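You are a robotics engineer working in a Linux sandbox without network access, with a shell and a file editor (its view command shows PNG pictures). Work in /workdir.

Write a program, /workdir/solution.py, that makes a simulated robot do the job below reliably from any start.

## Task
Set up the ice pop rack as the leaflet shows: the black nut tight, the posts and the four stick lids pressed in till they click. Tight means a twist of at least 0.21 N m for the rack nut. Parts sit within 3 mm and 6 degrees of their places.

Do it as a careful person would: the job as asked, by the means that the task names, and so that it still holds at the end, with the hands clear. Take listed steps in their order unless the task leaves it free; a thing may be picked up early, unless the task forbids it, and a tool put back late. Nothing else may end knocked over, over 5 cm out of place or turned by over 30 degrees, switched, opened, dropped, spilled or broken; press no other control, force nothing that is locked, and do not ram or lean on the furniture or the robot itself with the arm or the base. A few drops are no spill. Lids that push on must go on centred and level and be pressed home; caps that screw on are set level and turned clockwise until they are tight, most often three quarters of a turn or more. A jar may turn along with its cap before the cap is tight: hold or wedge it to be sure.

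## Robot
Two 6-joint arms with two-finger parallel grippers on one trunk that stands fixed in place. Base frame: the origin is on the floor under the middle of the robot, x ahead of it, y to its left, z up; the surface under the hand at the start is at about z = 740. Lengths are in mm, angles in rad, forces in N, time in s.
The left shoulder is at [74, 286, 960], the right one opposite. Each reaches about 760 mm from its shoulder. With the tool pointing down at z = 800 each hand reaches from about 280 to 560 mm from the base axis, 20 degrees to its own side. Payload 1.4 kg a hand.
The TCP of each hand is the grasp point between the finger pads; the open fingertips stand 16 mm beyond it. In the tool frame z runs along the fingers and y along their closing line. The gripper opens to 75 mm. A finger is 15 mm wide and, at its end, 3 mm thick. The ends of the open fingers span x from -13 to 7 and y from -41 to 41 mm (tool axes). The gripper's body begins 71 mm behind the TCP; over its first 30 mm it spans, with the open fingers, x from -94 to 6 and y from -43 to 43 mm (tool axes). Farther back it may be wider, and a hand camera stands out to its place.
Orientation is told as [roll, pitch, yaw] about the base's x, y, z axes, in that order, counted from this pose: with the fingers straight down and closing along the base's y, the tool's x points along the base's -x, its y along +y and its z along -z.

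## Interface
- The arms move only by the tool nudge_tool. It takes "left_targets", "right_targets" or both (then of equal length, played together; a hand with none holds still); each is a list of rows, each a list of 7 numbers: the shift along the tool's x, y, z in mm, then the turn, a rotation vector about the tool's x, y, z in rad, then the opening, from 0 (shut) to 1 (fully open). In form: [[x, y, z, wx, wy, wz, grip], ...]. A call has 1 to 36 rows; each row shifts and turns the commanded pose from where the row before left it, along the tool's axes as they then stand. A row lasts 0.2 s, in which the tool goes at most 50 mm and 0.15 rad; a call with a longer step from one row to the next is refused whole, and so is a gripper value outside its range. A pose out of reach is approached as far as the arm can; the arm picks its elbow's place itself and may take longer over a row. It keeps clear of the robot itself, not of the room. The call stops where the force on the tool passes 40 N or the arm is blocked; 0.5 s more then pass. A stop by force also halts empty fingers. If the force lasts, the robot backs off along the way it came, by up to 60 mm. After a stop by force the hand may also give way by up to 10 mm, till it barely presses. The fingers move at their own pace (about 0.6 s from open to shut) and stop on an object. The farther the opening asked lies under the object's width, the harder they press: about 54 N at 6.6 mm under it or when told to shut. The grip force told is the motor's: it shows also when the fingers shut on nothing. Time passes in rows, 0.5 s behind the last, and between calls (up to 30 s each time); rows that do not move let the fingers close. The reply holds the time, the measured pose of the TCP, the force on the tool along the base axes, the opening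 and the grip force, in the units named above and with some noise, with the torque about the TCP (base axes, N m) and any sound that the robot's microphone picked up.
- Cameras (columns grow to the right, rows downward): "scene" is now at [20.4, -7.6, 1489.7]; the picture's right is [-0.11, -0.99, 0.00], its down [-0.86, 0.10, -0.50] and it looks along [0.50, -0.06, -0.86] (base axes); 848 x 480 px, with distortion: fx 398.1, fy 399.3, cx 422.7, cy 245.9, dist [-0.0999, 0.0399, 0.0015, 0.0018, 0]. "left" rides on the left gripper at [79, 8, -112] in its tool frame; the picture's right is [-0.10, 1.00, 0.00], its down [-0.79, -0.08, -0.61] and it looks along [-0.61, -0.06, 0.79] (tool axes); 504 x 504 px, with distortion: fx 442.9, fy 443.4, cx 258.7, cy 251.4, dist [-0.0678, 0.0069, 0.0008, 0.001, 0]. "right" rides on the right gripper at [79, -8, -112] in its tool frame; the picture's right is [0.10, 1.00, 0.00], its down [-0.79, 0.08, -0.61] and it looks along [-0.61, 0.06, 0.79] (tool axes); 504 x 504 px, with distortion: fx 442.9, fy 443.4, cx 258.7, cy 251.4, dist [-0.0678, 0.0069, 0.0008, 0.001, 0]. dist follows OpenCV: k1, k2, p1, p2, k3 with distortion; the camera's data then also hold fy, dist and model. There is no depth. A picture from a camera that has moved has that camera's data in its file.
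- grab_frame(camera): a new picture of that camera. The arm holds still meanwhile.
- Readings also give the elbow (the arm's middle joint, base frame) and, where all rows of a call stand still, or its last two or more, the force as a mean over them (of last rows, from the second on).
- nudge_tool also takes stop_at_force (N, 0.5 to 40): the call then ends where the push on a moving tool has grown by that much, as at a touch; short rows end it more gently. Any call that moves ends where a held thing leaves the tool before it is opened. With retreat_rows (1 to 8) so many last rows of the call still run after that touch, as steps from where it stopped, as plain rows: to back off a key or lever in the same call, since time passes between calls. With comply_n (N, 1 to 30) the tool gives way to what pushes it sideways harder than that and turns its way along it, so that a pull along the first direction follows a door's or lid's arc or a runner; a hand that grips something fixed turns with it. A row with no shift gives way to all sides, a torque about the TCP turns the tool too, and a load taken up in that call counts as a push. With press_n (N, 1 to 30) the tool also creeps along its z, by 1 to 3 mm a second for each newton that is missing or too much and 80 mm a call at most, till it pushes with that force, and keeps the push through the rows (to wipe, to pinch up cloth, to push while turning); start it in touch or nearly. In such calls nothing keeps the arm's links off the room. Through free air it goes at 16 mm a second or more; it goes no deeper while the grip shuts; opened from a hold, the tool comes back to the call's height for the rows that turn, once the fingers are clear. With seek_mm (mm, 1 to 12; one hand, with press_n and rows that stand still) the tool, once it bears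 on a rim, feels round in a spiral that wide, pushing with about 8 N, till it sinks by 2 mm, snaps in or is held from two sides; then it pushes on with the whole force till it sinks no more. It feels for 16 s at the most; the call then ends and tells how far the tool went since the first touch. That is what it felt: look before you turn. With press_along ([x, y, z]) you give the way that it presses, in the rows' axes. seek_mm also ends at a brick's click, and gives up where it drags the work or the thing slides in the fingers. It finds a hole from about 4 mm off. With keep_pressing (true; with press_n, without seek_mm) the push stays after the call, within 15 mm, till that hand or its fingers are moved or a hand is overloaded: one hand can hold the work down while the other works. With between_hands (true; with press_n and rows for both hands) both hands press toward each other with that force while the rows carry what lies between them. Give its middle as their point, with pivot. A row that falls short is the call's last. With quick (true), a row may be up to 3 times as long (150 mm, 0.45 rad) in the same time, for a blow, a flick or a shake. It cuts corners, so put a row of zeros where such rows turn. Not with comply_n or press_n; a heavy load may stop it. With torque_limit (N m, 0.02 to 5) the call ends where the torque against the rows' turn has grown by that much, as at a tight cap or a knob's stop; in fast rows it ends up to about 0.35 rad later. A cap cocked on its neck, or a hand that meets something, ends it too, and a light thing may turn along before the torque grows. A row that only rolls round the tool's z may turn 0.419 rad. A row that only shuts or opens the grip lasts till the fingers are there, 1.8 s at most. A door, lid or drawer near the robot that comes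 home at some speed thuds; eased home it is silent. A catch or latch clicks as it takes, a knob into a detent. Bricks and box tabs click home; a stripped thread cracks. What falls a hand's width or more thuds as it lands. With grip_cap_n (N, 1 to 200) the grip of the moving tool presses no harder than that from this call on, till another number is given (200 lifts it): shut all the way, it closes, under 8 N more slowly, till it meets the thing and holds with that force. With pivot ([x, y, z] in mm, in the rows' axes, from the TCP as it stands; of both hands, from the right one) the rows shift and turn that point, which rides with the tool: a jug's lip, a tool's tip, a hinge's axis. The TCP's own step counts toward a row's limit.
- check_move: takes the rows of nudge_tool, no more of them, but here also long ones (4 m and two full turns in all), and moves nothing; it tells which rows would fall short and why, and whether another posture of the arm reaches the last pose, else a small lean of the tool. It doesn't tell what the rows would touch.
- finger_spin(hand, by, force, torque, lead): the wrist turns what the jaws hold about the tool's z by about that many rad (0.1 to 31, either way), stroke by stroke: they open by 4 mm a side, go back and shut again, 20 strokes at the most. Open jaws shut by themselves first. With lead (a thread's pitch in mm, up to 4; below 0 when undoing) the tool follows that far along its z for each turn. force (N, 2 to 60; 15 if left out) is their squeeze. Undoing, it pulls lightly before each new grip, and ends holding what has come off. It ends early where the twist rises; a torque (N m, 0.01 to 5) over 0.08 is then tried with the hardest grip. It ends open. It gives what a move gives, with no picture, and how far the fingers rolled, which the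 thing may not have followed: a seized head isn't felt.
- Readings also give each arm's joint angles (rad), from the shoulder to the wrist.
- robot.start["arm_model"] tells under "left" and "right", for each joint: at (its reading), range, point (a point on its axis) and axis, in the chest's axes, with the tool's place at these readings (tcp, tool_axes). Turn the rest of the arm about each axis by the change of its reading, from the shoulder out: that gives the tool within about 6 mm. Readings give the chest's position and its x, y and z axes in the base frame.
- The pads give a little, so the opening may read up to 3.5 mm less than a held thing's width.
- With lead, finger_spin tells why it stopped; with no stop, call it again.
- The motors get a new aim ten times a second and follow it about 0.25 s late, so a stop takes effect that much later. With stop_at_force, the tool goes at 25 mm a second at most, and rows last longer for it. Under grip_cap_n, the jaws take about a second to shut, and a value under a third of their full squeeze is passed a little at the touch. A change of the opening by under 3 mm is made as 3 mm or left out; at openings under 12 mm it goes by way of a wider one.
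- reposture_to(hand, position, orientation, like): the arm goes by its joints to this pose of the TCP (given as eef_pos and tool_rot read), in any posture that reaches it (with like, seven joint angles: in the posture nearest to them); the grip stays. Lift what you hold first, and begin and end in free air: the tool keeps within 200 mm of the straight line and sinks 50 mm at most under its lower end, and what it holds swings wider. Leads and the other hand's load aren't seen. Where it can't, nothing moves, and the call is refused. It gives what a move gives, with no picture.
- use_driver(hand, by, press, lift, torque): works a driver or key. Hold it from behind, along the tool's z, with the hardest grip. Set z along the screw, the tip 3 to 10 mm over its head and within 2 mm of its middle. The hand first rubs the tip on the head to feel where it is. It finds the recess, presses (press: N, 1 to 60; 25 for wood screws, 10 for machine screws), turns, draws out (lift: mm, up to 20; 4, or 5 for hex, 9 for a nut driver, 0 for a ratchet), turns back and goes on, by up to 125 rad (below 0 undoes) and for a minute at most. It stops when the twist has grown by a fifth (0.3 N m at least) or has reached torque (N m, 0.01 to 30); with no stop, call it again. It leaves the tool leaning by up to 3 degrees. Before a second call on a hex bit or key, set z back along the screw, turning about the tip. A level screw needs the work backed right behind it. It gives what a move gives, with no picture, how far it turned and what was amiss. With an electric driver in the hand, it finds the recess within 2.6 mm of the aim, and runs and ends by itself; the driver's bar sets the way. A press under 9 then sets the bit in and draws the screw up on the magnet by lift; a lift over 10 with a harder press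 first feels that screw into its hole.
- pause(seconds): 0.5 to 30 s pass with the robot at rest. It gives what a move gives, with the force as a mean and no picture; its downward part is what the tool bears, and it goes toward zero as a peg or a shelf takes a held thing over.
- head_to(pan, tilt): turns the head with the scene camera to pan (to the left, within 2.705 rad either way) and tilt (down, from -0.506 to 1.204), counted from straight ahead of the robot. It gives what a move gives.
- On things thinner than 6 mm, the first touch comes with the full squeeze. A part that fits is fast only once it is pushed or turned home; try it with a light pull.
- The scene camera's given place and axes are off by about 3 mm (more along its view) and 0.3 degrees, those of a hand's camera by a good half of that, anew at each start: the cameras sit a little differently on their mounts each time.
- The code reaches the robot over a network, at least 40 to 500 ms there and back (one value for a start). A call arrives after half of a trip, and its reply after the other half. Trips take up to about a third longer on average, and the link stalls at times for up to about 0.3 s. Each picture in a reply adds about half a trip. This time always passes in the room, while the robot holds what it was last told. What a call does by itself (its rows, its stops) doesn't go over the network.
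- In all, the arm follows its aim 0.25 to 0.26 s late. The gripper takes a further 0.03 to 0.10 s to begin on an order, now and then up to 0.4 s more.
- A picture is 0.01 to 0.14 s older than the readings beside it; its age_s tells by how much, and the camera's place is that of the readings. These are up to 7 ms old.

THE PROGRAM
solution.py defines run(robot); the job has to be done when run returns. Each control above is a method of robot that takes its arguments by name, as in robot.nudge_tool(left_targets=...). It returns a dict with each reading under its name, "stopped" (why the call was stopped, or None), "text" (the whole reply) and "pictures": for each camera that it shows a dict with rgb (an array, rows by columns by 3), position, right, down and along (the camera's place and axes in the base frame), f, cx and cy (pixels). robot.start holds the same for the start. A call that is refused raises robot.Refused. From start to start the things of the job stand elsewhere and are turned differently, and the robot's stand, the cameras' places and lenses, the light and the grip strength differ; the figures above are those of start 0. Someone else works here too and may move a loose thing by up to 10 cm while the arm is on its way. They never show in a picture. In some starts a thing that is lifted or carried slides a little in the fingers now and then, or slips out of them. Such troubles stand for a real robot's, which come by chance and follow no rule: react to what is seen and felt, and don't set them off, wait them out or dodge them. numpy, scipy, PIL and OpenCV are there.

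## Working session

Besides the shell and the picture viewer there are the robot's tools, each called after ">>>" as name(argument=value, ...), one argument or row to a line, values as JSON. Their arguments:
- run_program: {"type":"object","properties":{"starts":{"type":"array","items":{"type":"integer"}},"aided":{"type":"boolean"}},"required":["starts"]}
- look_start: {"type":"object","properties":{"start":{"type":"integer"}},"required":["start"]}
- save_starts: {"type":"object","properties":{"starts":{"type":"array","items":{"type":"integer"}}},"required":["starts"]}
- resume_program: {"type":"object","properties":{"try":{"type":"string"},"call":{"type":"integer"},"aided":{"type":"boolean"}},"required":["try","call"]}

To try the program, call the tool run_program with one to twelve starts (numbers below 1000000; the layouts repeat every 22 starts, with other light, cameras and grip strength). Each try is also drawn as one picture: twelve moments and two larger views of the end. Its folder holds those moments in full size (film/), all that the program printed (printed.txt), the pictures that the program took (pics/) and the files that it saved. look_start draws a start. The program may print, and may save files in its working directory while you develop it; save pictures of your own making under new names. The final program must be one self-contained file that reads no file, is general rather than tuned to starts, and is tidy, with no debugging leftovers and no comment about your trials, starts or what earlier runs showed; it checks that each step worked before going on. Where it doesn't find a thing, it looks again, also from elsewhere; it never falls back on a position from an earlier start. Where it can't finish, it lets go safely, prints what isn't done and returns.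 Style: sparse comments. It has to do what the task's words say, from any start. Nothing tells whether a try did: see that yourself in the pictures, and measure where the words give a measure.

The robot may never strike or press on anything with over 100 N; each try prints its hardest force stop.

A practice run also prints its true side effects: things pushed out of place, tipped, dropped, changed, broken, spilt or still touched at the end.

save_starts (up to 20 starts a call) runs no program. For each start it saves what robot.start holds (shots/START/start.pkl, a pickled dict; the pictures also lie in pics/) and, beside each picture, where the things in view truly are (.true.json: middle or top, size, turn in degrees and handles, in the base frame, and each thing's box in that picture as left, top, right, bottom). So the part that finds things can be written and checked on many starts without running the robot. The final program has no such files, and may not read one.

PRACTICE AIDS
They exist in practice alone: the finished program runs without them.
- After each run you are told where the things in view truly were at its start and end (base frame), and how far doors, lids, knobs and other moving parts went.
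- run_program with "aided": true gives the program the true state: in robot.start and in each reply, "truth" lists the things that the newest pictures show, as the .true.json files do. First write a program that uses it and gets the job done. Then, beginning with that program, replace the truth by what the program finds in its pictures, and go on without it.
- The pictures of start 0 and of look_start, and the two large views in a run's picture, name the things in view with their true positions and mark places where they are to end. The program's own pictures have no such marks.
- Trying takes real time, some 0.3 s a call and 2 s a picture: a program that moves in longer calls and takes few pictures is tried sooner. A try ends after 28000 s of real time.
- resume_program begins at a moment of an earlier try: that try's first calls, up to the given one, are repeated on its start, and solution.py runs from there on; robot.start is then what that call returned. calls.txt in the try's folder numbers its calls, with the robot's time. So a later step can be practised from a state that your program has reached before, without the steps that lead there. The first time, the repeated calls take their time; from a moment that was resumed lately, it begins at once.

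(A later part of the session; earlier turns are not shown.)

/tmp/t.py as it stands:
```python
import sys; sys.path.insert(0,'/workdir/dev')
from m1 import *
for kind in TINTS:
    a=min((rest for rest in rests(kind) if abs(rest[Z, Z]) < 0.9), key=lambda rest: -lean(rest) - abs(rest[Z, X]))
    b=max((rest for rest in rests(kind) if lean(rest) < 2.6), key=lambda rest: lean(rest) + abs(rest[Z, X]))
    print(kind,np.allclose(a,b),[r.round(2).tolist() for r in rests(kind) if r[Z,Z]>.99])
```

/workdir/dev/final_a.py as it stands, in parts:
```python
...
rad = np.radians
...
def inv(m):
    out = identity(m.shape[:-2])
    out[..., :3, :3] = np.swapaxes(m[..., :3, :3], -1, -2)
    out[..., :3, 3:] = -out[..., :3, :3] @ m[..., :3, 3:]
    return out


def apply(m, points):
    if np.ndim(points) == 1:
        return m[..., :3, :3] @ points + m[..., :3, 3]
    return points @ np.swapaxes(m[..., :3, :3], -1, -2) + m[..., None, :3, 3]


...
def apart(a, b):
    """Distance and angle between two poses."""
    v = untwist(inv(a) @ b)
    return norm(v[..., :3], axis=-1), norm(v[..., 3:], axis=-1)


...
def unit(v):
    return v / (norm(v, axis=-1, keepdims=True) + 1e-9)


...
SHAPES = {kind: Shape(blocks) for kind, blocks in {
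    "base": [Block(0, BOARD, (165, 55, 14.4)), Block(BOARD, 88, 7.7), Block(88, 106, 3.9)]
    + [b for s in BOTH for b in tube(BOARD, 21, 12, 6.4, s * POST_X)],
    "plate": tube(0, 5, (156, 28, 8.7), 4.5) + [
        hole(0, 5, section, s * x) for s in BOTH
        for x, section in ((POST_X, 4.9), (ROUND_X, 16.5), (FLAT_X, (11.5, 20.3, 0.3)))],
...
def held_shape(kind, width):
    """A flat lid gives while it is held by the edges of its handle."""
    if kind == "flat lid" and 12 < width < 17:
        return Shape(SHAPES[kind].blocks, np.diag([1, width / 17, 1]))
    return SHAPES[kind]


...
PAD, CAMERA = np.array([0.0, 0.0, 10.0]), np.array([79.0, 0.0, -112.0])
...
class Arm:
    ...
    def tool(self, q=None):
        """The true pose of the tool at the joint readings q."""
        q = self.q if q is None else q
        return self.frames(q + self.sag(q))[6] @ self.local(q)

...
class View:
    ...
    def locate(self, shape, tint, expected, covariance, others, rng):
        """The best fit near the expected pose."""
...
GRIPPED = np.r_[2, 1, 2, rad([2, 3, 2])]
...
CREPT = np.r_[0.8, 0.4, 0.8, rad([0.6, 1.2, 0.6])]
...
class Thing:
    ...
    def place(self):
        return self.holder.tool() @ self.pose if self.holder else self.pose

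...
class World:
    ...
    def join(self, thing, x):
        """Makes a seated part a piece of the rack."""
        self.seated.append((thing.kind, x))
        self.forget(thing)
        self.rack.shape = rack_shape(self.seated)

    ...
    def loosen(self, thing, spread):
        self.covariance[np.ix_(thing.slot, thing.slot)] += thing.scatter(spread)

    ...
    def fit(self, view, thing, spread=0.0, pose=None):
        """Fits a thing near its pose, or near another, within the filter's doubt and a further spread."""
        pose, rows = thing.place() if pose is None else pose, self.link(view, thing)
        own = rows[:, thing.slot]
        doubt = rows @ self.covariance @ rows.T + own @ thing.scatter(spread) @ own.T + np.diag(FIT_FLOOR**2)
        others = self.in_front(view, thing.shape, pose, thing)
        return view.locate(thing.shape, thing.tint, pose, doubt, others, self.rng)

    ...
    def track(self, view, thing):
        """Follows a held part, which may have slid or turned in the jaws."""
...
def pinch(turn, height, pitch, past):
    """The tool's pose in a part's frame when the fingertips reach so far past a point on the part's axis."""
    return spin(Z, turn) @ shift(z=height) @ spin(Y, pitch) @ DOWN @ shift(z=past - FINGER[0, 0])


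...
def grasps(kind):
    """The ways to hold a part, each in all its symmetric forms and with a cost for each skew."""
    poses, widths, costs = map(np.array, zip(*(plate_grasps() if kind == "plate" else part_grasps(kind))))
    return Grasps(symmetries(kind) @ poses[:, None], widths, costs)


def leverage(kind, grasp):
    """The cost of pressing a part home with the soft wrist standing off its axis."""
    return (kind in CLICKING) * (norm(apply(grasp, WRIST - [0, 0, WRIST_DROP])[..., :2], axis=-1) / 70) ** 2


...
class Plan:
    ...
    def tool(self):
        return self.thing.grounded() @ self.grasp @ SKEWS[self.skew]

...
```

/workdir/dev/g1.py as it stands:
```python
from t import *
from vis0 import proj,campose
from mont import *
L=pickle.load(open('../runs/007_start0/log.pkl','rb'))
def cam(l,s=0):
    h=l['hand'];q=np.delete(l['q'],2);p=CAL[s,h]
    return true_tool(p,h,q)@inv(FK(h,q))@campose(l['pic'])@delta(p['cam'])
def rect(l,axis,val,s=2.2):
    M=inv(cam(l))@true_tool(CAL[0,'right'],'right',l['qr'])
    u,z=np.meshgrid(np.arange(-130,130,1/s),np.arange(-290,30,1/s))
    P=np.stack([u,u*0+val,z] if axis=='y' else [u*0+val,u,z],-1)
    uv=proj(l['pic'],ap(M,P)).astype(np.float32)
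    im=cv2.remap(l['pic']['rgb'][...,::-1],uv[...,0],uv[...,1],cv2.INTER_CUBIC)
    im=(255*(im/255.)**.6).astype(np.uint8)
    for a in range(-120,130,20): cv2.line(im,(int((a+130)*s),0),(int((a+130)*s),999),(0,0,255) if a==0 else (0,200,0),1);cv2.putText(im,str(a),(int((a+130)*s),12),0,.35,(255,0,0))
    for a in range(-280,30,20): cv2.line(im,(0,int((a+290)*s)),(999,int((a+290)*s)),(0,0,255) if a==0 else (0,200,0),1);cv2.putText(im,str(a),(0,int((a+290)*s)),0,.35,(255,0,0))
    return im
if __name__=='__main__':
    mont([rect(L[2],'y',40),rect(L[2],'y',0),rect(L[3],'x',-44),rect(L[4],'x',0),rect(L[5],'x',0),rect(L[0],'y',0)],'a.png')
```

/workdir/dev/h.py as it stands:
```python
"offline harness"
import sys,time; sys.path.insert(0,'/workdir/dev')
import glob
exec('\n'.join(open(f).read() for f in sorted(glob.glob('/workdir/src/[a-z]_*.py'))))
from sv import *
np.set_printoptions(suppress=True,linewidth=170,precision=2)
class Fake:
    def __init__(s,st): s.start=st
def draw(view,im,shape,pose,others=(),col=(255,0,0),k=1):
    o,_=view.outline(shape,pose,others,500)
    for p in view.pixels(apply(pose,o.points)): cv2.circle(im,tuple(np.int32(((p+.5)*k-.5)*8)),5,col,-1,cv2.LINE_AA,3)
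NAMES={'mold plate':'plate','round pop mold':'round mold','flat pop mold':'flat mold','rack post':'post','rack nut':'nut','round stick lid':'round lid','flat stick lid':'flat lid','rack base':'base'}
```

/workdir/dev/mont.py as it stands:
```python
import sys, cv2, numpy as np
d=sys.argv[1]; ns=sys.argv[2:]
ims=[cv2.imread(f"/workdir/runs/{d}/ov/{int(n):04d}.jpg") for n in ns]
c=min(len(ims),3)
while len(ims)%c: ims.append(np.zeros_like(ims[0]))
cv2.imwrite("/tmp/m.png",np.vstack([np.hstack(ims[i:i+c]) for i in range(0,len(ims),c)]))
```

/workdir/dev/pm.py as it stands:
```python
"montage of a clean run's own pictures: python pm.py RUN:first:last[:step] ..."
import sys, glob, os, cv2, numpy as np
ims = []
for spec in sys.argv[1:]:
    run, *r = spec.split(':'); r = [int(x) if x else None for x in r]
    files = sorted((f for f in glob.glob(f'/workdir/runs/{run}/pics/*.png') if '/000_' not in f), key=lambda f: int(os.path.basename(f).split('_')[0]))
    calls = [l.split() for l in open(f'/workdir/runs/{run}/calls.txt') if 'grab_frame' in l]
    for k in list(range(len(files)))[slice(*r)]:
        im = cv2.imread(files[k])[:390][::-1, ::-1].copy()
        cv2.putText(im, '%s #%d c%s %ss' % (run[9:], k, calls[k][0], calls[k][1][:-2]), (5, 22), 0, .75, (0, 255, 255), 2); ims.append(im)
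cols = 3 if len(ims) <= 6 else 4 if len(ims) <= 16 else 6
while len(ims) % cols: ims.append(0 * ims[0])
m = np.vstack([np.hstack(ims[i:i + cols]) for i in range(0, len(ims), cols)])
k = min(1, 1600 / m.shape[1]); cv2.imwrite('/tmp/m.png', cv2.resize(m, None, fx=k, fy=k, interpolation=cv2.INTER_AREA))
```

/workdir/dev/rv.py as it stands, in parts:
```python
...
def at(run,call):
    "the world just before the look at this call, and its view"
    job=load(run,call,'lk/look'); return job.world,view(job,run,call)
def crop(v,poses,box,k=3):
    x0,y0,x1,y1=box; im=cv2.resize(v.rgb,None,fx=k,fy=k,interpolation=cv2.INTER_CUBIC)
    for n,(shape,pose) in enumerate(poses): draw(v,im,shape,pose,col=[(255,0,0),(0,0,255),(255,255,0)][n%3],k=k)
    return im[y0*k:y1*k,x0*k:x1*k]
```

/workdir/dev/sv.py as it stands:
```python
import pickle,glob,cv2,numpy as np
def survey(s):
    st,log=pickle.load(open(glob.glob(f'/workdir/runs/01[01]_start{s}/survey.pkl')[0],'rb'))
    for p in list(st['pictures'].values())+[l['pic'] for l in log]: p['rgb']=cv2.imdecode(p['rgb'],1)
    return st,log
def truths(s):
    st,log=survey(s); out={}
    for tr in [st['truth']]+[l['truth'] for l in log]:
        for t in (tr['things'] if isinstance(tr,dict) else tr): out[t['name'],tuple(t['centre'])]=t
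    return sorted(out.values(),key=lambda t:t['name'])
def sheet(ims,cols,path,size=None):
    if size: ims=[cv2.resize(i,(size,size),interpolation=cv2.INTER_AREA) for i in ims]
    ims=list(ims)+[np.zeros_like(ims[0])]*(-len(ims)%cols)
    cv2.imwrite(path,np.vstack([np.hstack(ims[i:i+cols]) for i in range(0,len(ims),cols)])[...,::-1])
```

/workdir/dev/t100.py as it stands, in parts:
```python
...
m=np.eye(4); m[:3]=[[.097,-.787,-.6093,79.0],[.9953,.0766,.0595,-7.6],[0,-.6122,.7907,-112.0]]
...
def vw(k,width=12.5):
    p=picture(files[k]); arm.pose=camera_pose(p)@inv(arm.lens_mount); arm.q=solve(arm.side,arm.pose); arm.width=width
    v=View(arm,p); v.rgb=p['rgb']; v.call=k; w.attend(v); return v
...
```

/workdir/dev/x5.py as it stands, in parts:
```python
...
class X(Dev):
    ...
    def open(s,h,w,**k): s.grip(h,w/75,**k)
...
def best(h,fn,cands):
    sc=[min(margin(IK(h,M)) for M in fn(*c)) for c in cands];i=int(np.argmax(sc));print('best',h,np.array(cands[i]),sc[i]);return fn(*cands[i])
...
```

View /tmp/m.png

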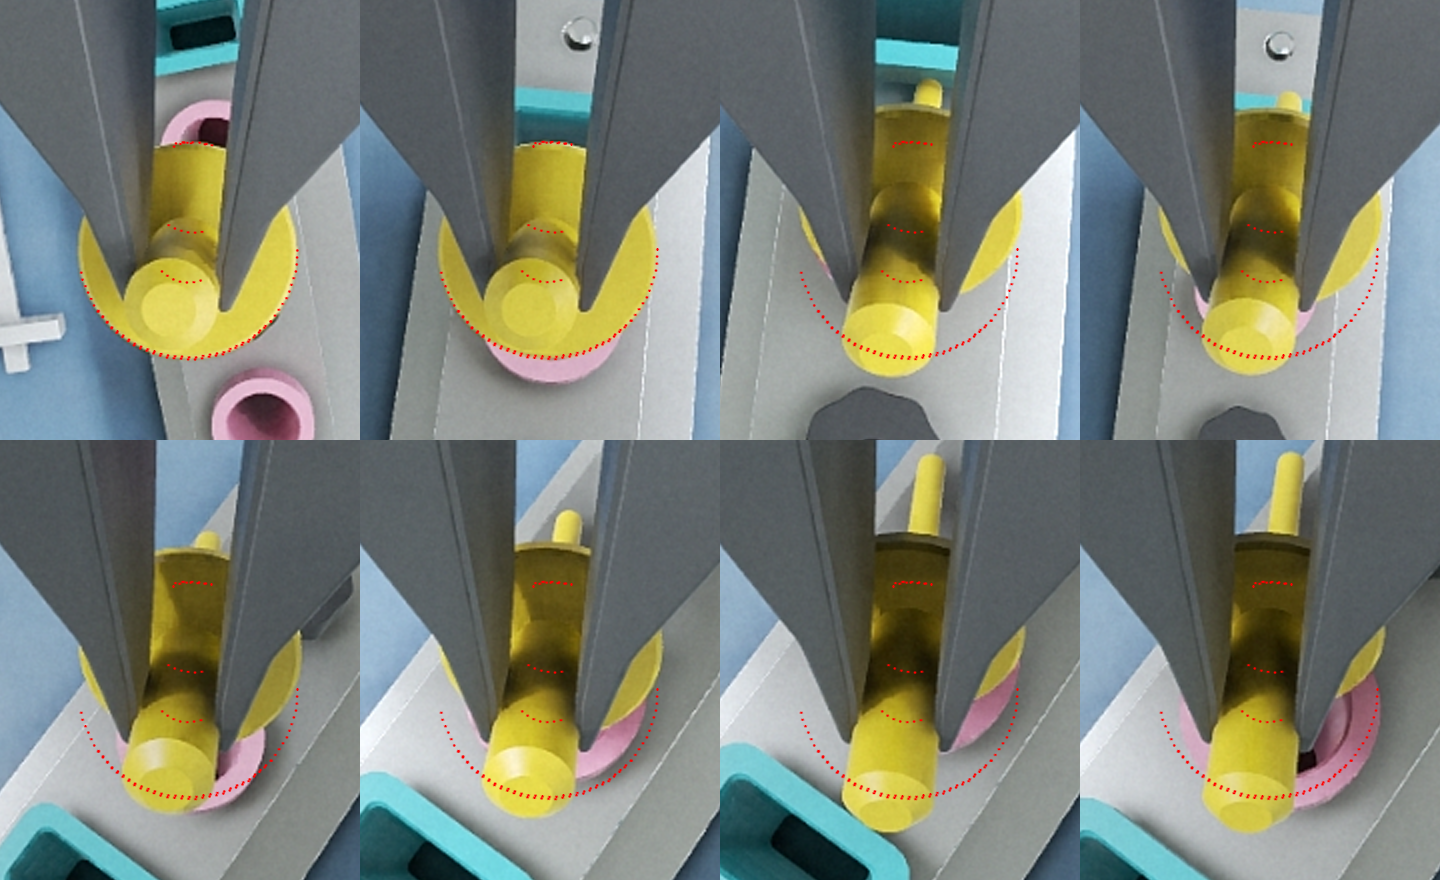

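```bash
cd /workdir/dev; python pm.py 026_start100:58:66; cat > /tmp/g.py <<'E'
from h import *
for kind in ('round lid','flat lid'):
    G=grasps(kind); sh=SHAPES[kind]
    for p,w,c in zip(G.poses[:,0],G.widths,G.costs[:,0]):
        cam=unit(apply(p,CAMERA)-sh.middle); ang=np.degrees(np.arccos(abs(cam[Z])))
        pitch=np.degrees(np.arccos(-p[2,2]))
        if ang<32: print(kind,'w',w,'h %.0f'%apply(p,PAD)[2],'pitch %.0f'%pitch,'cam angle %.0f'%ang,'up' if cam[Z]>0 else 'down','cost %.1f'%c,'lev %.1f'%leverage(kind,p))
E
PYTHONPATH=. python /tmp/g.py
```

```text
Traceback (most recent call last):
  File "/tmp/g.py", line 1, in <module>
    from h import *
  File "/workdir/dev/h.py", line 4, in <module>
    exec('\n'.join(open(f).read() for f in sorted(glob.glob('/workdir/src/[a-z]_*.py'))))
    ~~~~^^^^^^^^^^^^^^^^^^^^^^^^^^^^^^^^^^^^^^^^^^^^^^^^^^^^^^^^^^^^^^^^^^^^^^^^^^^^^^^^^
  File "<string>", line 11, in <module>
ModuleNotFoundError: No module named 'cv2'
```

View /tmp/m.png

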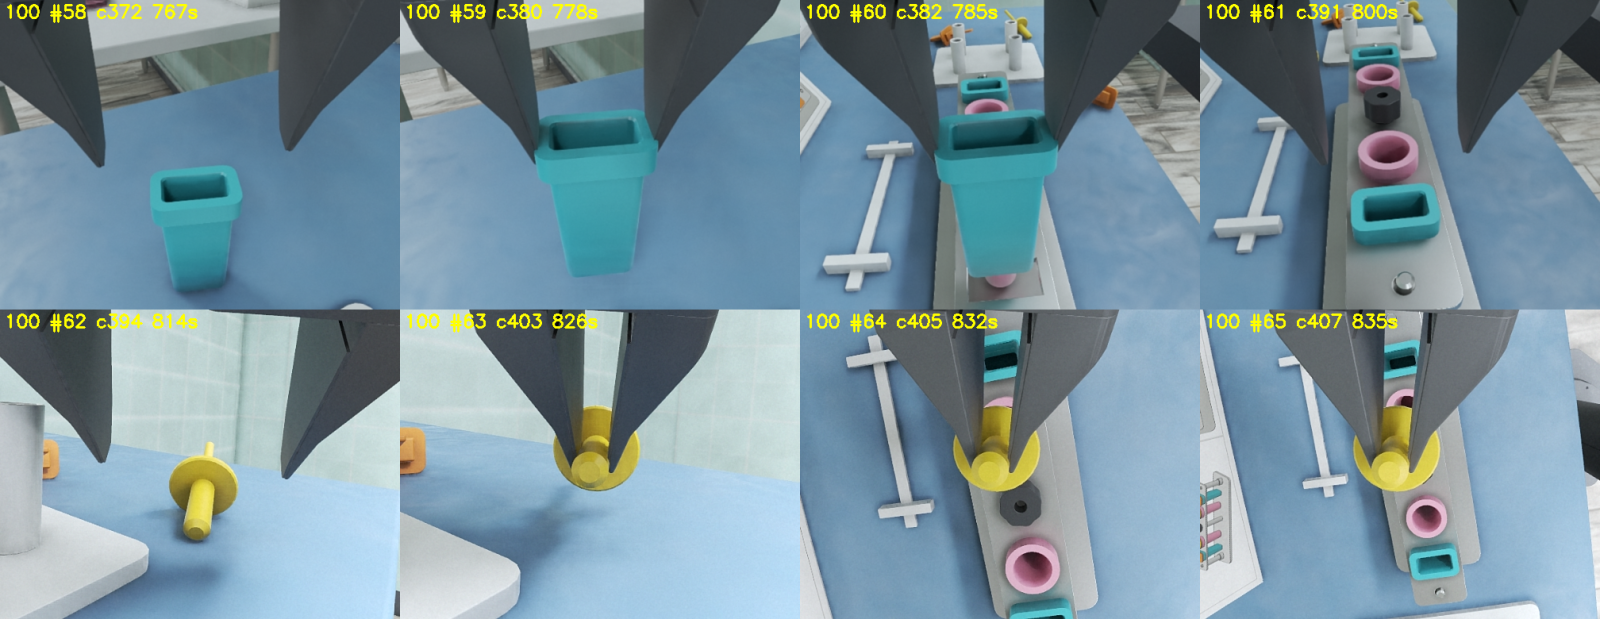

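```bash
cd /workdir/dev; cp /tmp/g.py g1.py; python g1.py; grep -h "J.pick round lid\|J.pick flat lid" ../runs/02[13]_*/log.txt ../runs/019_*/log.txt | sed -E 's/.*J.pick ([a-z]+ lid)\[[^]]*\] l([0-9]+) [a-z]+ (w[0-9]+ pitch[0-9]+).*/\1 \2 \3/' | awk '{l=($3<30)?"up":"lying"; print $1,$2,l,$4,$5}' | sort | uniq -c
```

```text
round lid w 14.0 h 25 pitch 0 cam angle 28 up cost 0.0 lev 0.4
round lid w 14.0 h 25 pitch 10 cam angle 20 up cost 0.0 lev 1.5
round lid w 14.0 h 25 pitch 20 cam angle 11 up cost 0.1 lev 3.3
round lid w 14.0 h 25 pitch 30 cam angle 2 up cost 0.1 lev 5.5
round lid w 14.0 h 25 pitch 40 cam angle 6 up cost 0.2 lev 7.8
round lid w 14.0 h 25 pitch 50 cam angle 15 up cost 0.4 lev 9.9
round lid w 14.0 h 33 pitch 0 cam angle 27 up cost 0.0 lev 0.4
round lid w 14.0 h 33 pitch 10 cam angle 19 up cost 0.0 lev 1.5
round lid w 14.0 h 33 pitch 20 cam angle 10 up cost 0.1 lev 3.3
round lid w 14.0 h 33 pitch 30 cam angle 2 up cost 0.1 lev 5.5
round lid w 14.0 h 33 pitch 40 cam angle 6 up cost 0.2 lev 7.8
round lid w 14.0 h 33 pitch 50 cam angle 14 up cost 0.4 lev 9.9
round lid w 14.0 h 32 pitch 60 cam angle 23 up cost 0.5 lev 11.7
round lid w 14.0 h 32 pitch 70 cam angle 31 up cost 0.7 lev 12.9
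round lid w 14.0 h 40 pitch 130 cam angle 24 down cost 1.5 lev 9.9
round lid w 14.0 h 42 pitch 0 cam angle 26 up cost 0.0 lev 0.4
round lid w 14.0 h 42 pitch 10 cam angle 18 up cost 0.0 lev 1.5
round lid w 14.0 h 42 pitch 20 cam angle 10 up cost 0.1 lev 3.3
round lid w 14.0 h 42 pitch 30 cam angle 2 up cost 0.1 lev 5.5
round lid w 14.0 h 42 pitch 40 cam angle 6 up cost 0.2 lev 7.8
round lid w 14.0 h 42 pitch 50 cam angle 14 up cost 0.4 lev 9.9
round lid w 14.0 h 42 pitch 60 cam angle 21 up cost 0.5 lev 11.7
round lid w 14.0 h 41 pitch 70 cam angle 29 up cost 0.7 lev 12.9
round lid w 6.2 h -20 pitch 150 cam angle 3 down cost 2.5 lev 5.4
round lid w 6.2 h -20 pitch 140 cam angle 6 down cost 2.5 lev 7.6
round lid w 6.2 h -21 pitch 130 cam angle 14 down cost 2.5 lev 9.7
round lid w 6.2 h -21 pitch 120 cam angle 23 down cost 2.5 lev 11.5
round lid w 6.2 h -21 pitch 110 cam angle 32 down cost 2.5 lev 12.6
round lid w 6.2 h -23 pitch 60 cam angle 31 up cost 1.5 lev 11.5
round lid w 6.2 h -38 pitch 150 cam angle 2 down cost 3.5 lev 5.5
round lid w 6.2 h -38 pitch 140 cam angle 6 down cost 3.5 lev 7.8
round lid w 6.2 h -37 pitch 130 cam angle 14 down cost 3.5 lev 10.0
round lid w 6.2 h -37 pitch 120 cam angle 22 down cost 3.5 lev 11.8
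round lid w 6.2 h -37 pitch 110 cam angle 30 down cost 3.5 lev 13.0
round lid w 6.2 h -34 pitch 40 cam angle 10 up cost 2.2 lev 7.8
round lid w 6.2 h -35 pitch 50 cam angle 23 up cost 2.4 lev 10.0
flat lid w 8.0 h 25 pitch 0 cam angle 28 up cost 0.0 lev 0.4
flat lid w 8.0 h 25 pitch 10 cam angle 20 up cost 0.0 lev 1.5
flat lid w 8.0 h 25 pitch 20 cam angle 11 up cost 0.1 lev 3.3
flat lid w 8.0 h 25 pitch 30 cam angle 2 up cost 0.1 lev 5.5
flat lid w 8.0 h 25 pitch 40 cam angle 6 up cost 0.2 lev 7.8
flat lid w 8.0 h 25 pitch 50 cam angle 15 up cost 0.4 lev 9.9
flat lid w 8.0 h 33 pitch 0 cam angle 27 up cost 0.0 lev 0.4
flat lid w 8.0 h 33 pitch 10 cam angle 19 up cost 0.0 lev 1.5
flat lid w 8.0 h 33 pitch 20 cam angle 10 up cost 0.1 lev 3.3
flat lid w 8.0 h 33 pitch 30 cam angle 2 up cost 0.1 lev 5.5
flat lid w 8.0 h 33 pitch 40 cam angle 6 up cost 0.2 lev 7.8
flat lid w 8.0 h 33 pitch 50 cam angle 14 up cost 0.4 lev 9.9
flat lid w 8.0 h 32 pitch 60 cam angle 22 up cost 0.5 lev 11.7
flat lid w 8.0 h 32 pitch 70 cam angle 31 up cost 0.7 lev 12.9
flat lid w 8.0 h 42 pitch 0 cam angle 26 up cost 0.0 lev 0.4
flat lid w 8.0 h 42 pitch 10 cam angle 18 up cost 0.0 lev 1.5
flat lid w 8.0 h 42 pitch 20 cam angle 10 up cost 0.1 lev 3.3
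flat lid w 8.0 h 42 pitch 30 cam angle 2 up cost 0.1 lev 5.5
flat lid w 8.0 h 42 pitch 40 cam angle 6 up cost 0.2 lev 7.8
flat lid w 8.0 h 42 pitch 50 cam angle 14 up cost 0.4 lev 9.9
flat lid w 8.0 h 42 pitch 60 cam angle 21 up cost 0.5 lev 11.7
flat lid w 8.0 h 41 pitch 70 cam angle 29 up cost 0.7 lev 12.9
flat lid w 17.8 h 25 pitch 0 cam angle 28 up cost 0.7 lev 0.4
flat lid w 17.8 h 25 pitch 10 cam angle 20 up cost 0.7 lev 1.5
flat lid w 17.8 h 25 pitch 20 cam angle 11 up cost 0.8 lev 3.3
flat lid w 17.8 h 25 pitch 30 cam angle 2 up cost 0.8 lev 5.5
flat lid w 17.8 h 25 pitch 40 cam angle 6 up cost 0.9 lev 7.8
flat lid w 17.8 h 25 pitch 50 cam angle 15 up cost 1.1 lev 9.9
flat lid w 17.8 h 33 pitch 0 cam angle 27 up cost 0.7 lev 0.4
flat lid w 17.8 h 33 pitch 10 cam angle 19 up cost 0.7 lev 1.5
flat lid w 17.8 h 33 pitch 20 cam angle 10 up cost 0.8 lev 3.3
flat lid w 17.8 h 33 pitch 30 cam angle 2 up cost 0.8 lev 5.5
flat lid w 17.8 h 33 pitch 40 cam angle 6 up cost 0.9 lev 7.8
flat lid w 17.8 h 33 pitch 50 cam angle 14 up cost 1.1 lev 9.9
flat lid w 17.8 h 32 pitch 60 cam angle 22 up cost 1.2 lev 11.7
flat lid w 17.8 h 32 pitch 70 cam angle 31 up cost 1.4 lev 12.9
flat lid w 17.8 h 40 pitch 130 cam angle 24 down cost 2.2 lev 9.9
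flat lid w 17.8 h 42 pitch 0 cam angle 26 up cost 0.7 lev 0.4
flat lid w 17.8 h 42 pitch 10 cam angle 18 up cost 0.7 lev 1.5
flat lid w 17.8 h 42 pitch 20 cam angle 10 up cost 0.8 lev 3.3
flat lid w 17.8 h 42 pitch 30 cam angle 2 up cost 0.8 lev 5.5
flat lid w 17.8 h 42 pitch 40 cam angle 6 up cost 0.9 lev 7.8
flat lid w 17.8 h 42 pitch 50 cam angle 14 up cost 1.1 lev 9.9
flat lid w 17.8 h 42 pitch 60 cam angle 21 up cost 1.2 lev 11.7
flat lid w 17.8 h 41 pitch 70 cam angle 29 up cost 1.4 lev 12.9
flat lid w 10.0 h -20 pitch 150 cam angle 3 down cost 2.5 lev 5.4
flat lid w 10.0 h -20 pitch 140 cam angle 6 down cost 2.5 lev 7.6
flat lid w 10.0 h -21 pitch 130 cam angle 14 down cost 2.5 lev 9.7
flat lid w 10.0 h -21 pitch 120 cam angle 23 down cost 2.5 lev 11.5
flat lid w 10.0 h -21 pitch 110 cam angle 32 down cost 2.5 lev 12.6
flat lid w 10.0 h -23 pitch 60 cam angle 31 up cost 1.5 lev 11.5
flat lid w 10.0 h -38 pitch 150 cam angle 2 down cost 3.5 lev 5.5
flat lid w 10.0 h -38 pitch 140 cam angle 6 down cost 3.5 lev 7.8
flat lid w 10.0 h -37 pitch 130 cam angle 14 down cost 3.5 lev 10.0
flat lid w 10.0 h -37 pitch 120 cam angle 22 down cost 3.5 lev 11.8
flat lid w 10.0 h -37 pitch 110 cam angle 30 down cost 3.5 lev 13.0
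flat lid w 10.0 h -34 pitch 40 cam angle 10 up cost 2.2 lev 7.8
flat lid w 10.0 h -35 pitch 50 cam angle 23 up cost 2.4 lev 10.0
flat lid w 3.0 h -22 pitch 150 cam angle 3 down cost 3.5 lev 5.4
flat lid w 3.0 h -22 pitch 140 cam angle 6 down cost 3.5 lev 7.6
flat lid w 3.0 h -23 pitch 130 cam angle 14 down cost 3.5 lev 9.7
flat lid w 3.0 h -23 pitch 120 cam angle 23 down cost 3.5 lev 11.5
flat lid w 3.0 h -23 pitch 110 cam angle 32 down cost 3.5 lev 12.6
flat lid w 3.0 h -25 pitch 60 cam angle 32 up cost 2.5 lev 11.5
      8 flat lid lying w10 pitch100
      5 flat lid lying w10 pitch110
      4 flat lid lying w10 pitch120
      1 flat lid lying w10 pitch130
      3 flat lid lying w10 pitch140
      8 flat lid lying w10 pitch150
      4 flat lid lying w10 pitch60
      1 flat lid lying w10 pitch70
      5 flat lid lying w10 pitch80
      6 flat lid lying w10 pitch90
      3 flat lid lying w18 pitch110
      2 flat lid lying w18 pitch50
      5 flat lid lying w18 pitch60
      6 flat lid lying w18 pitch70
     48 flat lid lying w18 pitch80
      1 flat lid lying w18 pitch90
      2 flat lid up w18 pitch50
     26 flat lid up w8 pitch10
     22 flat lid up w8 pitch20
      4 flat lid up w8 pitch30
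      2 flat lid up w8 pitch40
      3 flat lid up w8 pitch50
      2 round lid lying w14 pitch10
      1 round lid lying w14 pitch100
      5 round lid lying w14 pitch110
      2 round lid lying w14 pitch120
      1 round lid lying w14 pitch40
     32 round lid lying w14 pitch60
      9 round lid lying w14 pitch70
     12 round lid lying w14 pitch80
      9 round lid lying w14 pitch90
      4 round lid lying w6 pitch100
      1 round lid lying w6 pitch110
      3 round lid lying w6 pitch120
      3 round lid lying w6 pitch130
      1 round lid lying w6 pitch140
      1 round lid lying w6 pitch150
      8 round lid lying w6 pitch60
      3 round lid lying w6 pitch70
      1 round lid lying w6 pitch80
     36 round lid up w14 pitch10
     17 round lid up w14 pitch20
      3 round lid up w14 pitch30
```

```bash
cd /workdir/dev; cat > t100b.py <<'E'
from t100 import *
v=vw(63); best=[]
for h in (24,32,41):
    for pitch in range(-60,61,10):
        g=pinch(0,h,rad(pitch),5)
        f=v.locate(SHAPES['round lid'],'yellow',arm.tool()@inv(g),np.diag((GRIPPED)**2),[],w.rng); best.append((round(f.rank,2),round(f.score,2),round(f.share,2),h,pitch,f))
best.sort(key=lambda b:-b[0]); items=[]
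for b in best[:8]:
    print(b[:5]); items.append(crop(v,[(SHAPES['round lid'],b[5].pose)],(170,120,350,340),2)[::-1,::-1])
cv2.imwrite('/tmp/m.png',np.vstack([np.hstack(items[:4]),np.hstack(items[4:])])[...,::-1])
E
python t100b.py
```

```text
(np.float64(0.88), np.float64(0.93), np.float64(0.47), 32, 20)
(np.float64(0.83), np.float64(0.94), np.float64(0.46), 32, 40)
(np.float64(0.83), np.float64(0.92), np.float64(0.47), 32, 50)
(np.float64(0.75), np.float64(0.81), np.float64(0.47), 24, 20)
(np.float64(0.74), np.float64(0.87), np.float64(0.47), 41, 20)
(np.float64(0.73), np.float64(0.86), np.float64(0.46), 32, 30)
(np.float64(0.73), np.float64(0.86), np.float64(0.46), 41, 30)
(np.float64(0.69), np.float64(0.74), np.float64(0.46), 24, 30)
```

View /tmp/m.png

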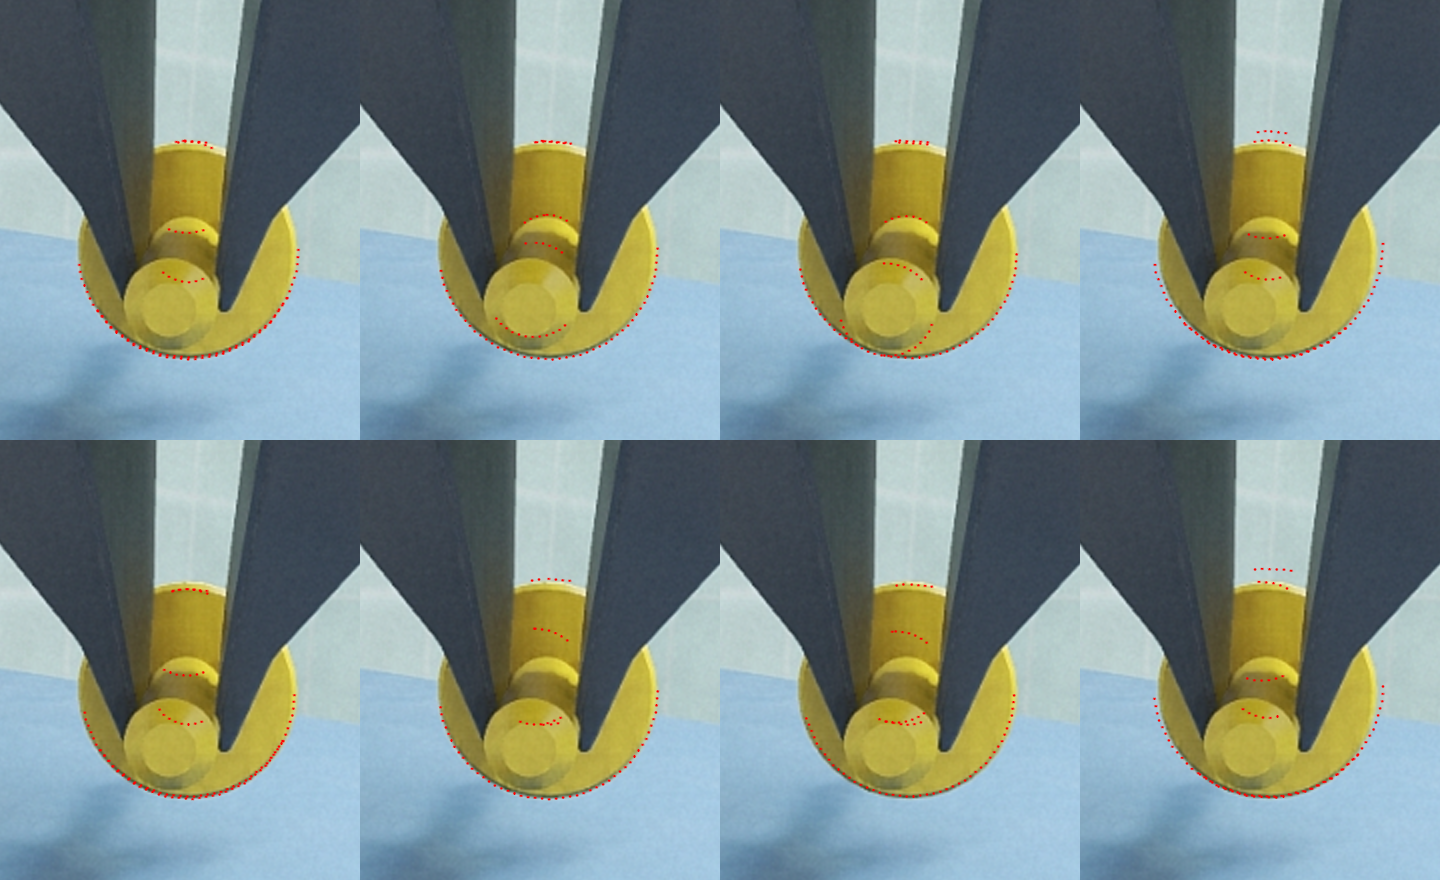

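```bash
cd /workdir/dev; cat > t101.py <<'E'
from rv import *
items=[]
for f in sorted(glob.glob('/workdir/runs/02[13]_*/log.txt')):
    run=f.split('/')[3]
    for l in open(f):
        if ' tracked ' in l:
            call=int(l.split()[0])
            try: w,v=at(run,call)
            except Exception as e: print(run,call,e); continue
            t=v.arm.held
            t.shape=held_shape(t.kind,round(v.arm.width*5)/5); w.loosen(t,CREPT); fit=w.fit(v,t); old=t.place()
            try: w.track(v,t)
            except Setback: pass
            ang=np.degrees(np.arccos(abs(unit(apply(inv(old),v.eye)-t.shape.middle)[Z])))
            d=apart(fit.pose,t.place())
            print(run,call,t.kind,'near %.2f/%.2f'%(fit.score,fit.rank),'final %.2f'%v.used.get(t,0),'from near fit %.1f mm %.0f deg'%(d[0],np.degrees(d[1])),'cam %.0f'%ang,' '.join(l.split()[2:])[:70])
E
timeout 550 python t101.py
```

```text
021_start29 111 post near 0.69/0.67 final 0.73 from near fit 2.6 mm 0 deg cam 32 tracked [-2.7 -0.2 1.5] [-0.1 -2.9 0.1]
021_start29 531 flat lid near 0.69/0.54 final 0.94 from near fit 0.3 mm 9 deg cam 54 tracked [-1.4 -0.4 0.8] [11.3 4.8 -3.1]
021_start29 564 flat lid near 0.78/0.64 final 0.87 from near fit 0.5 mm 2 deg cam 78 tracked [-0.2 0.1 -0.9] [0.3 7.1 0.8]
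021_start29 587 flat lid near 0.54/0.46 final 0.84 from near fit 6.2 mm 8 deg cam 70 tracked [ 0.2 -0.1 -1.5] [-0.2 11.8 -0.2]
021_start36 109 post near 0.72/0.72 final 0.73 from near fit 0.1 mm 1 deg cam 83 tracked [2.7 0.2 2. ] [ 0.2 1.7 -0.6]
021_start36 590 flat lid near 0.96/0.88 final 0.96 from near fit 0.2 mm 0 deg cam 38 tracked [-5.1 -0.1 -1.4] [-0.1 -1.4 -0.3]
021_start38 59 post near 0.69/0.63 final 0.71 from near fit 1.9 mm 0 deg cam 30 tracked [-1.4 0.1 2.3] [ 0.7 -0.2 -0. ]
021_start38 299 round lid near 0.83/0.67 final 0.85 from near fit 1.3 mm 3 deg cam 66 tracked [-2.1 0.6 2.7] [-1.1 0.1 -0.6]
021_start38 470 flat lid near 0.90/0.80 final 0.90 from near fit 0.3 mm 1 deg cam 38 tracked [ 0.5 0.1 -0.4] [ 0.7 -3.1 -0. ]
021_start40 64 post near 0.31/0.29 final 0.63 from near fit 14.1 mm 9 deg cam 30 tracked [ 6.1 0.9 10.4] [-0.1 0.1 0. ]
021_start40 73 post near 0.80/0.69 final 0.79 from near fit 0.8 mm 0 deg cam 26 tracked [-0.8 -0.1 0.2] [ 0.2 -3.8 -0. ]
021_start40 556 flat lid near 0.88/0.76 final 0.93 from near fit 0.4 mm 1 deg cam 39 tracked [ 1.4 -0.1 -2. ] [-0.2 -6.4 0.1]
021_start40 558 flat lid near 0.85/0.73 final 0.93 from near fit 1.9 mm 6 deg cam 33 tracked [-0.8 0.1 1.9] [ 0.2 8. -0.2]
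021_start40 561 flat lid near 0.90/0.80 final 0.93 from near fit 1.3 mm 4 deg cam 40 tracked [ 0.3 -0.1 -0.4] [-0.3 -4.2 0.3]
021_start45 566 flat lid near 0.83/0.73 final 0.88 from near fit 0.7 mm 1 deg cam 77 tracked [ 0.2 -0. -1.2] [0.6 5.6 0.1]
021_start46 345 round lid near 0.87/0.83 final 0.87 from near fit 0.1 mm 0 deg cam 18 tracked [2.6 0.3 1.7] [-0.6 -2.2 -0.1]
021_start46 417 flat lid near 0.81/0.74 final 0.82 from near fit 0.8 mm 0 deg cam 23 tracked [-1.6 0. 2.1] [0.9 0.3 0.3]
021_start49 76 post near 0.83/0.75 final 0.84 from near fit 1.1 mm 0 deg cam 30 tracked [-1.7 0.8 2. ] [ 0.7 -1.4 -0.1]
021_start49 125 post near 0.74/0.74 final 0.73 from near fit 1.4 mm 1 deg cam 84 tracked [ 2.9 -0.4 3. ] [0.1 1. 0.1]
021_start49 145 post near 0.71/0.70 final 0.65 from near fit 2.2 mm 1 deg cam 21 tracked [-2.4 -0.1 0.7] [ 0.1 -2.1 0.3]
021_start49 168 plate near 0.69/0.62 final 0.70 from near fit 0.6 mm 0 deg cam 77 tracked [ 0.8 0.3 15.7] [-2.3 17.8 -1.9]
021_start49 171 plate near 0.82/0.81 final 0.80 from near fit 11.8 mm 18 deg cam 89 tracked [-2.9 0.3 5. ] [ 0.8 -0.7 0.5]
021_start49 208 plate near 0.69/0.71 final 0.74 from near fit 18.1 mm 19 deg cam 89 tracked [ 8.7 0.6 -19.5] [ 1.5 -18.6 1.3]
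021_start49 240 plate near 0.77/0.70 final 0.79 from near fit 0.2 mm 0 deg cam 76 tracked [ 5.5 -0.3 3.9] [ 0.8 19.5 -0.7]
021_start49 243 plate near 0.78/0.71 final 0.83 from near fit 4.7 mm 18 deg cam 89 tracked [-2.8 1.4 -2.6] [ -0.7 -18.1 -0.4]
021_start49 245 plate near 0.76/0.71 final 0.77 from near fit 0.1 mm 0 deg cam 77 tracked [ 4. -1.5 10.6] [-0.6 18.6 -0.8]
021_start49 278 plate near 0.66/0.66 final 0.75 from near fit 11.9 mm 18 deg cam 89 tracked [-2.7 -0.9 5.5] [-0.7 -0.8 1.3]
021_start49 607 round lid near 0.91/0.86 final 0.91 from near fit 0.2 mm 0 deg cam 30 tracked [-0.6 0.3 2.5] [ 0.2 1.2 -0.3]
021_start49 827 flat lid near 0.92/0.89 final 0.91 from near fit 0.3 mm 0 deg cam 54 tracked [2.1 0.1 3.6] [ 1.1 -0.3 0.2]
021_start57 35 post near 0.73/0.77 final 0.73 from near fit 0.2 mm 0 deg cam 22 tracked [2.1 0. 1.5] [-0.5 0.3 -0.1]
021_start57 320 flat mold near 0.82/0.83 final 0.82 from near fit 0.2 mm 0 deg cam 6 tracked [-1.2 0.3 2.5] [-0.3 -0.1 -0.5]
021_start57 388 round lid near 0.83/0.80 final 0.83 from near fit 0.9 mm 0 deg cam 31 tracked [-2.6 -0.1 1.3] [-0. 1.6 0.3]
023_start69 77 post near 0.59/0.62 final 0.61 from near fit 0.6 mm 0 deg cam 30 tracked [ 2. 0. -2.1] [ 0.4 -0.7 0.6]
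023_start70 55 flat lid near 0.95/0.89 final 0.95 from near fit 0.4 mm 0 deg cam 2 tracked [-1.1 0.1 1.3] [-0.1 -3.2 0.4]
023_start70 464 round lid near 0.83/0.77 final 0.85 from near fit 0.2 mm 0 deg cam 77 tracked [ 2.3 -0.1 1.9] [ 0.1 -0.8 -0.2]
023_start72 37 flat mold near 0.19/0.17 final 0.66 from near fit 25.0 mm 18 deg cam 30 tracked [-0.2 -0.3 -0.1] [ -1.6 -0.9 -20.3]
023_start72 328 round lid near 0.90/0.82 final 0.91 from near fit 0.9 mm 0 deg cam 23 tracked [-0.4 0.4 1.5] [ 0. 3. -0.]
023_start72 348 round lid near 0.86/0.73 final 0.86 from near fit 0.3 mm 0 deg cam 45 tracked [0.5 0.4 2.1] [-0. -4.4 -0.4]
023_start72 424 round lid near 0.80/0.74 final 0.79 from near fit 1.0 mm 0 deg cam 75 tracked [1.4 0.4 2.9] [-0.3 3.8 0.4]
023_start72 449 round lid near 0.86/0.78 final 0.87 from near fit 0.9 mm 0 deg cam 31 tracked [-1.1 0.1 2.5] [0.1 2.4 0.8]
023_start72 519 flat lid near 0.90/0.80 final 0.90 from near fit 0.6 mm 0 deg cam 64 tracked [-2.1 0.2 1.8] [ 0. -0.6 0.3]
023_start74 109 round lid near 0.89/0.82 final 0.89 from near fit 0.7 mm 0 deg cam 30 tracked [-0.4 -0.2 1.8] [-0.1 3.1 -0.1]
023_start74 306 round mold near 0.83/0.79 final 0.84 from near fit 0.2 mm 0 deg cam 42 tracked [ 1.4 -0.1 2.2] [ 0.3 0.1 -0.1]
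023_start76 296 round lid near 0.91/0.87 final 0.92 from near fit 0.5 mm 0 deg cam 23 tracked [-0.8 -0. 1. ] [0.1 2.9 0.3]
023_start76 535 flat lid near 0.92/0.86 final 0.93 from near fit 0.2 mm 0 deg cam 76 tracked [ 2.4 -0.1 1.4] [ 0.3 0.3 -0.5]
023_start77 82 plate near 0.76/0.78 final 0.76 from near fit 0.1 mm 0 deg cam 62 tracked [ 0.8 -0.8 0.1] [-1.8 -4.4 -0.2]
023_start77 106 nut near 0.76/0.77 final 0.80 from near fit 1.6 mm 3 deg cam 13 tracked [-0.6 -0.5 1. ] [ 2.3 -4.9 1.1]
023_start77 108 nut near 0.76/0.76 final 0.79 from near fit 1.4 mm 3 deg cam 8 tracked [ 0.9 0.5 -0.9] [-3.3 3.8 -1.7]
023_start78 119 plate near 0.76/0.74 final 0.76 from near fit 0.8 mm 0 deg cam 83 tracked [ 1.5 -0.5 1.8] [-3.6 -0.9 4.4]
023_start78 531 flat lid near 0.22/0.11 final 0.72 from near fit 12.9 mm 27 deg cam 3 tracked [ 2. -0.4 5.8] [-0.6 30.2 0.1]
023_start83 393 flat lid near 0.40/0.38 final 0.91 from near fit 12.5 mm 22 deg cam 83 tracked [ 0.8 -0.1 6.1] [ -1.4 -23.8 -1.5]
023_start85 366 round lid near 0.86/0.73 final 0.84 from near fit 1.4 mm 1 deg cam 23 tracked [0.7 0.5 2.9] [ 0.3 -0. 1.2]
```

```bash
cd /workdir/dev; cat m1.py; cat par.sh; cat ed.py; cat v5.py; cat drops.py
```

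```text
# kinematic mock: exercises the job logic without vision
from p1 import *
import types,pickle
class Mock:
    class Refused(Exception): pass
    def __init__(s,st):
        s.start=st; s.r={k:v for k,v in st.items() if k!='pictures'}; s.t=0; s.calls=0; s.turned=0; s.gap=(1e9,); s.press=0; s.carry=[]
        s.pose={n:Arm(s,n).pose for n in('left','right')}
    def nudge_tool(s,left_targets=None,right_targets=None,**k):
        n='left' if left_targets else 'right'; rows=np.array(left_targets or right_targets); a=s.job.world.arms[n=='right']; r=s.r
        assert len(rows)<=36 and norm(rows[:,:3],axis=1).max()<=50 and norm(rows[:,3:6],axis=1).max()<=.15,rows
        for row in rows:
            s.pose[n]=s.pose[n]@twist(row[:6]); q=solve(a.side,s.pose[n])
            if a.held:
                p=apply(a.tool(q)@a.held.pose,a.held.shape.middle); s.carry.append((a.held.kind,*(p-s.job.world.rack.middle())[:2],p[2]-740,norm(row[:3])))
            if slack(q)<-.03: print('LIMIT',n,q,[f.name for f in traceback.extract_stack()[-6:-2]])
        P=s.pose[n]; r[n+'_eef_pos']=P[:3,3]; r[n+'_tool_rot']=Rotation.from_matrix(P[:3,:3]@DOWN[:3,:3]).as_euler('xyz')
        r[n+'_grip_width']=rows[-1,6]*75 or s.width-1.2; r['stopped']=None; r['text']=''; r[n+'_ft_force']=[0,0,0]
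        if 'press' in [f.name for f in traceback.extract_stack()]: r['text']='heard: snap'
        tight='tighten' in [f.name for f in traceback.extract_stack()]
        if 'torque_limit' in k or tight:
            s.turned+=norm(rows[:,3:6],axis=1).sum()
            if s.turned>37.5 and not tight: r['stopped']='torque'
        r[n+'_torque']=[0,0,max(s.turned-37.5,0)*.5*tight]
        if 'screw' in [f.name for f in traceback.extract_stack()] and not rows[-1,6]: r[n+'_grip_width']=28.6
        s.t+=.2*len(rows)+.8; s.calls+=1
        return r
import traceback
def look(self,arm):
    self.robot.t+=.4; self.robot.looks+=1; return types.SimpleNamespace(used={t:.9 for t in self.things})
World.look=look; World.turn_round=lambda *a: None; Arm.wiggle=lambda self: 0
_pick=Job.pick; _put=Job.put; _drive=Job.drive;_rec=Job.install
def pick(self,plan):
    self.world.robot.width=plan.width; OUT.append('%s %s%s%.0f'%(plan.thing.kind.replace('round ','r').replace('flat ','f'),plan.arm.name[0].upper(),'~'*int(plan.skew>0),np.degrees(np.arccos(-plan.grasp[2,2])))); _pick(self,plan)
def install(self,kind):
    try: _rec(self,kind)
    except Setback as e: OUT.append('!!'+str(e)); raise
Job.pick=pick; Job.install=install
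if __name__=='__main__':
  for s in map(int,sys.argv[1:]):
    w=world(s); w.seated=[]; m=Mock(w.robot.start); m.looks=0; job=m.job=Job(m); w.robot=m; job.world=w; OUT=[]; t0=time.time()
    for a in w.arms: a.robot=m
    job.survey=lambda:None
    try: job.work(); job.park()
    except Exception as e: OUT.append('FAIL '+repr(e))
    print(s,'rss',__import__('resource').getrusage(0).ru_maxrss//1024,'cpu %.0f sim %.0f calls %d looks %d'%(time.time()-t0,m.t,m.calls,m.looks),', '.join(OUT),flush=True); pickle.dump(m.carry,open('/tmp/carry%d.pkl'%s,'wb'))
export OMP_NUM_THREADS=1 OPENBLAS_NUM_THREADS=1
python $1 0 1 2 3 4 5 6 7 8 9 > o0.txt 2>&1 & python $1 10 11 12 13 14 15 16 17 18 19 > o1.txt 2>&1; wait; cat o0.txt o1.txt
B, C, D, E, F, G, H = ["/workdir/src/%s.py" % n for n in "b_shapes c_arm d_space e_view f_world g_plan h_job".split()]
A = "/workdir/src/a_geometry.py"
def sub(path, old, new):
    s = open(path).read(); assert s.count(old) == 1, (path, old, s.count(old))
    open(path, "w").write(s.replace(old, new))
def cut(path, start, end, new):
    s = open(path).read(); assert s.count(start) == 1, (start, s.count(start)); a = s.index(start); b = s.index(end, a) if end else len(s)
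    open(path, "w").write(s[:a] + new + s[b:])
from v2 import *
import v2
def evaluate(s):
    t0=time.time(); w,views=load(s); out=[]
    for kind in ('base','mold board','lid board','plate'):
        if not w.find_flat(kind,views): out.append('NO '+kind)
    if not w.all('base'): return w,views,out
    w.digest(views,w.things)

    for kind in TINTS: w.find(kind,views)
    if len(w.all('post'))!=2 or max(lean(t.pose) for t in w.all('post'))>.1: out.append('POSTS')
    ps=w.all('post'); w.things=[t for t in w.things if t not in ps]; w.things+=ps[:1]; w.find_loose_posts(views); out+=['LYING %s'%t.middle() for t in w.all('post') if lean(t.pose)>.2]; w.things=[t for t in w.things if t.kind!='post']
    T=[t for t in truths(s) if t['name'] not in('ice pop rack leaflet','plate rest','rack post') and NAMES.get(t['name'],t['name']) in SHAPES]
    b=w.all('base')[0]; tb=[t for t in T if t['name']=='rack base'][0]
    A=shift(*tb['centre'][:2],0)@spin(Z,(rad(tb['yaw'])-np.arctan2(b.pose[1,0],b.pose[0,0])+np.pi/2)%np.pi-np.pi/2)@shift(*-b.middle()[:2],0)
    left=list(w.things); errs=[]
    for t in T:
        k=NAMES.get(t['name'],t['name']); c=[(norm(apply(A,x.middle())-t['centre']),i) for i,x in enumerate(left) if x.kind==k]
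        if not c or min(c)[0]>30: out.append(f'MISS {k} {t["centre"]} {t["tilt"]}'); continue
        x=left.pop(min(c)[1]); e=apply(A,x.middle())-t['centre']; dt=np.degrees(lean(x.pose))-t['tilt']; errs.append(norm(e))
        if norm(e)>9 or abs(dt)>5: out.append(f'{k} e{e.round(0)} tilt{dt:.0f} n{sum(x in v.used for v in views)}')
    out+=[f'EXTRA {x.kind} {x.middle().round()}' for x in left]
    return w,views,[f'{time.time()-t0:.0f}s med {np.median(errs):.1f}']+out
if __name__=='__main__':
    for s in map(int,sys.argv[1:]):
        w,views,out=evaluate(s); print(s,'; '.join(out),flush=True)
    if len(sys.argv)==2: show(w,views)

# ================= development only: lets go of parts on the way, to practise the recovery =================
_travel = Arm.travel
_D = dict(rng=None, seen=set())
def travel(self, route):
    if _D["rng"] is None: _D["rng"] = np.random.default_rng(int(abs(self.robot.start["left_eef_pos"][0]) * 1000 + abs(self.robot.start["right_eef_pos"][1]) * 77))
    R, key = _D["rng"], self.held and (self.held.kind, _D.get("n"))
    if not self.held or key in _D["seen"] or "put" not in [f.name for f in traceback.extract_stack()]: return _travel(self, route)
    _D["seen"].add(key)
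    if R.random() > ODDS[self.held.kind]: return _travel(self, route)
    legs = [chain(self.side, between(a, b, 0.004))[:, 6] for a, b in zip([self.q, *route], route)]
    legs[0] = legs[0] @ twist(np.linspace(1, 0, len(legs[0]))[:, None] * untwist(inv(legs[0][0]) @ self.command))
    poses = [pose for leg in legs for pose in paced(leg, 42)]
    k = int(R.integers(1, len(poses))); first = max(k - 30, 0)
    if first: self.play(poses[:first])
    goals = np.array(poses[first:k + 2]); steps = untwist(inv(np.array([self.command, *goals[:-1]])) @ goals)
    wide = min(self.width + 22, 75) / 75
    self.read(self.robot.nudge_tool(**{self.name + "_targets": [[*s, wide if first + i >= k else 0.0] for i, s in enumerate(steps.tolist())]}))
    self.command = goals[-1]; L("## FORCED DROP", self.held.kind, "row", k, "of", len(poses), self.held.middle(), self.heard)
    self.grip(0); self.stopped = "forced drop"
    return False
Arm.travel = travel
_install2 = Job.install
def install(self, kind):
    _D["n"] = len(self.world.seated); _install2(self, kind)
Job.install = install
ODDS = {"post": 0.6, "plate": 0.6, "nut": 0.7, "round mold": 0.45, "flat mold": 0.45, "round lid": 0.45, "flat lid": 0.45}
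```

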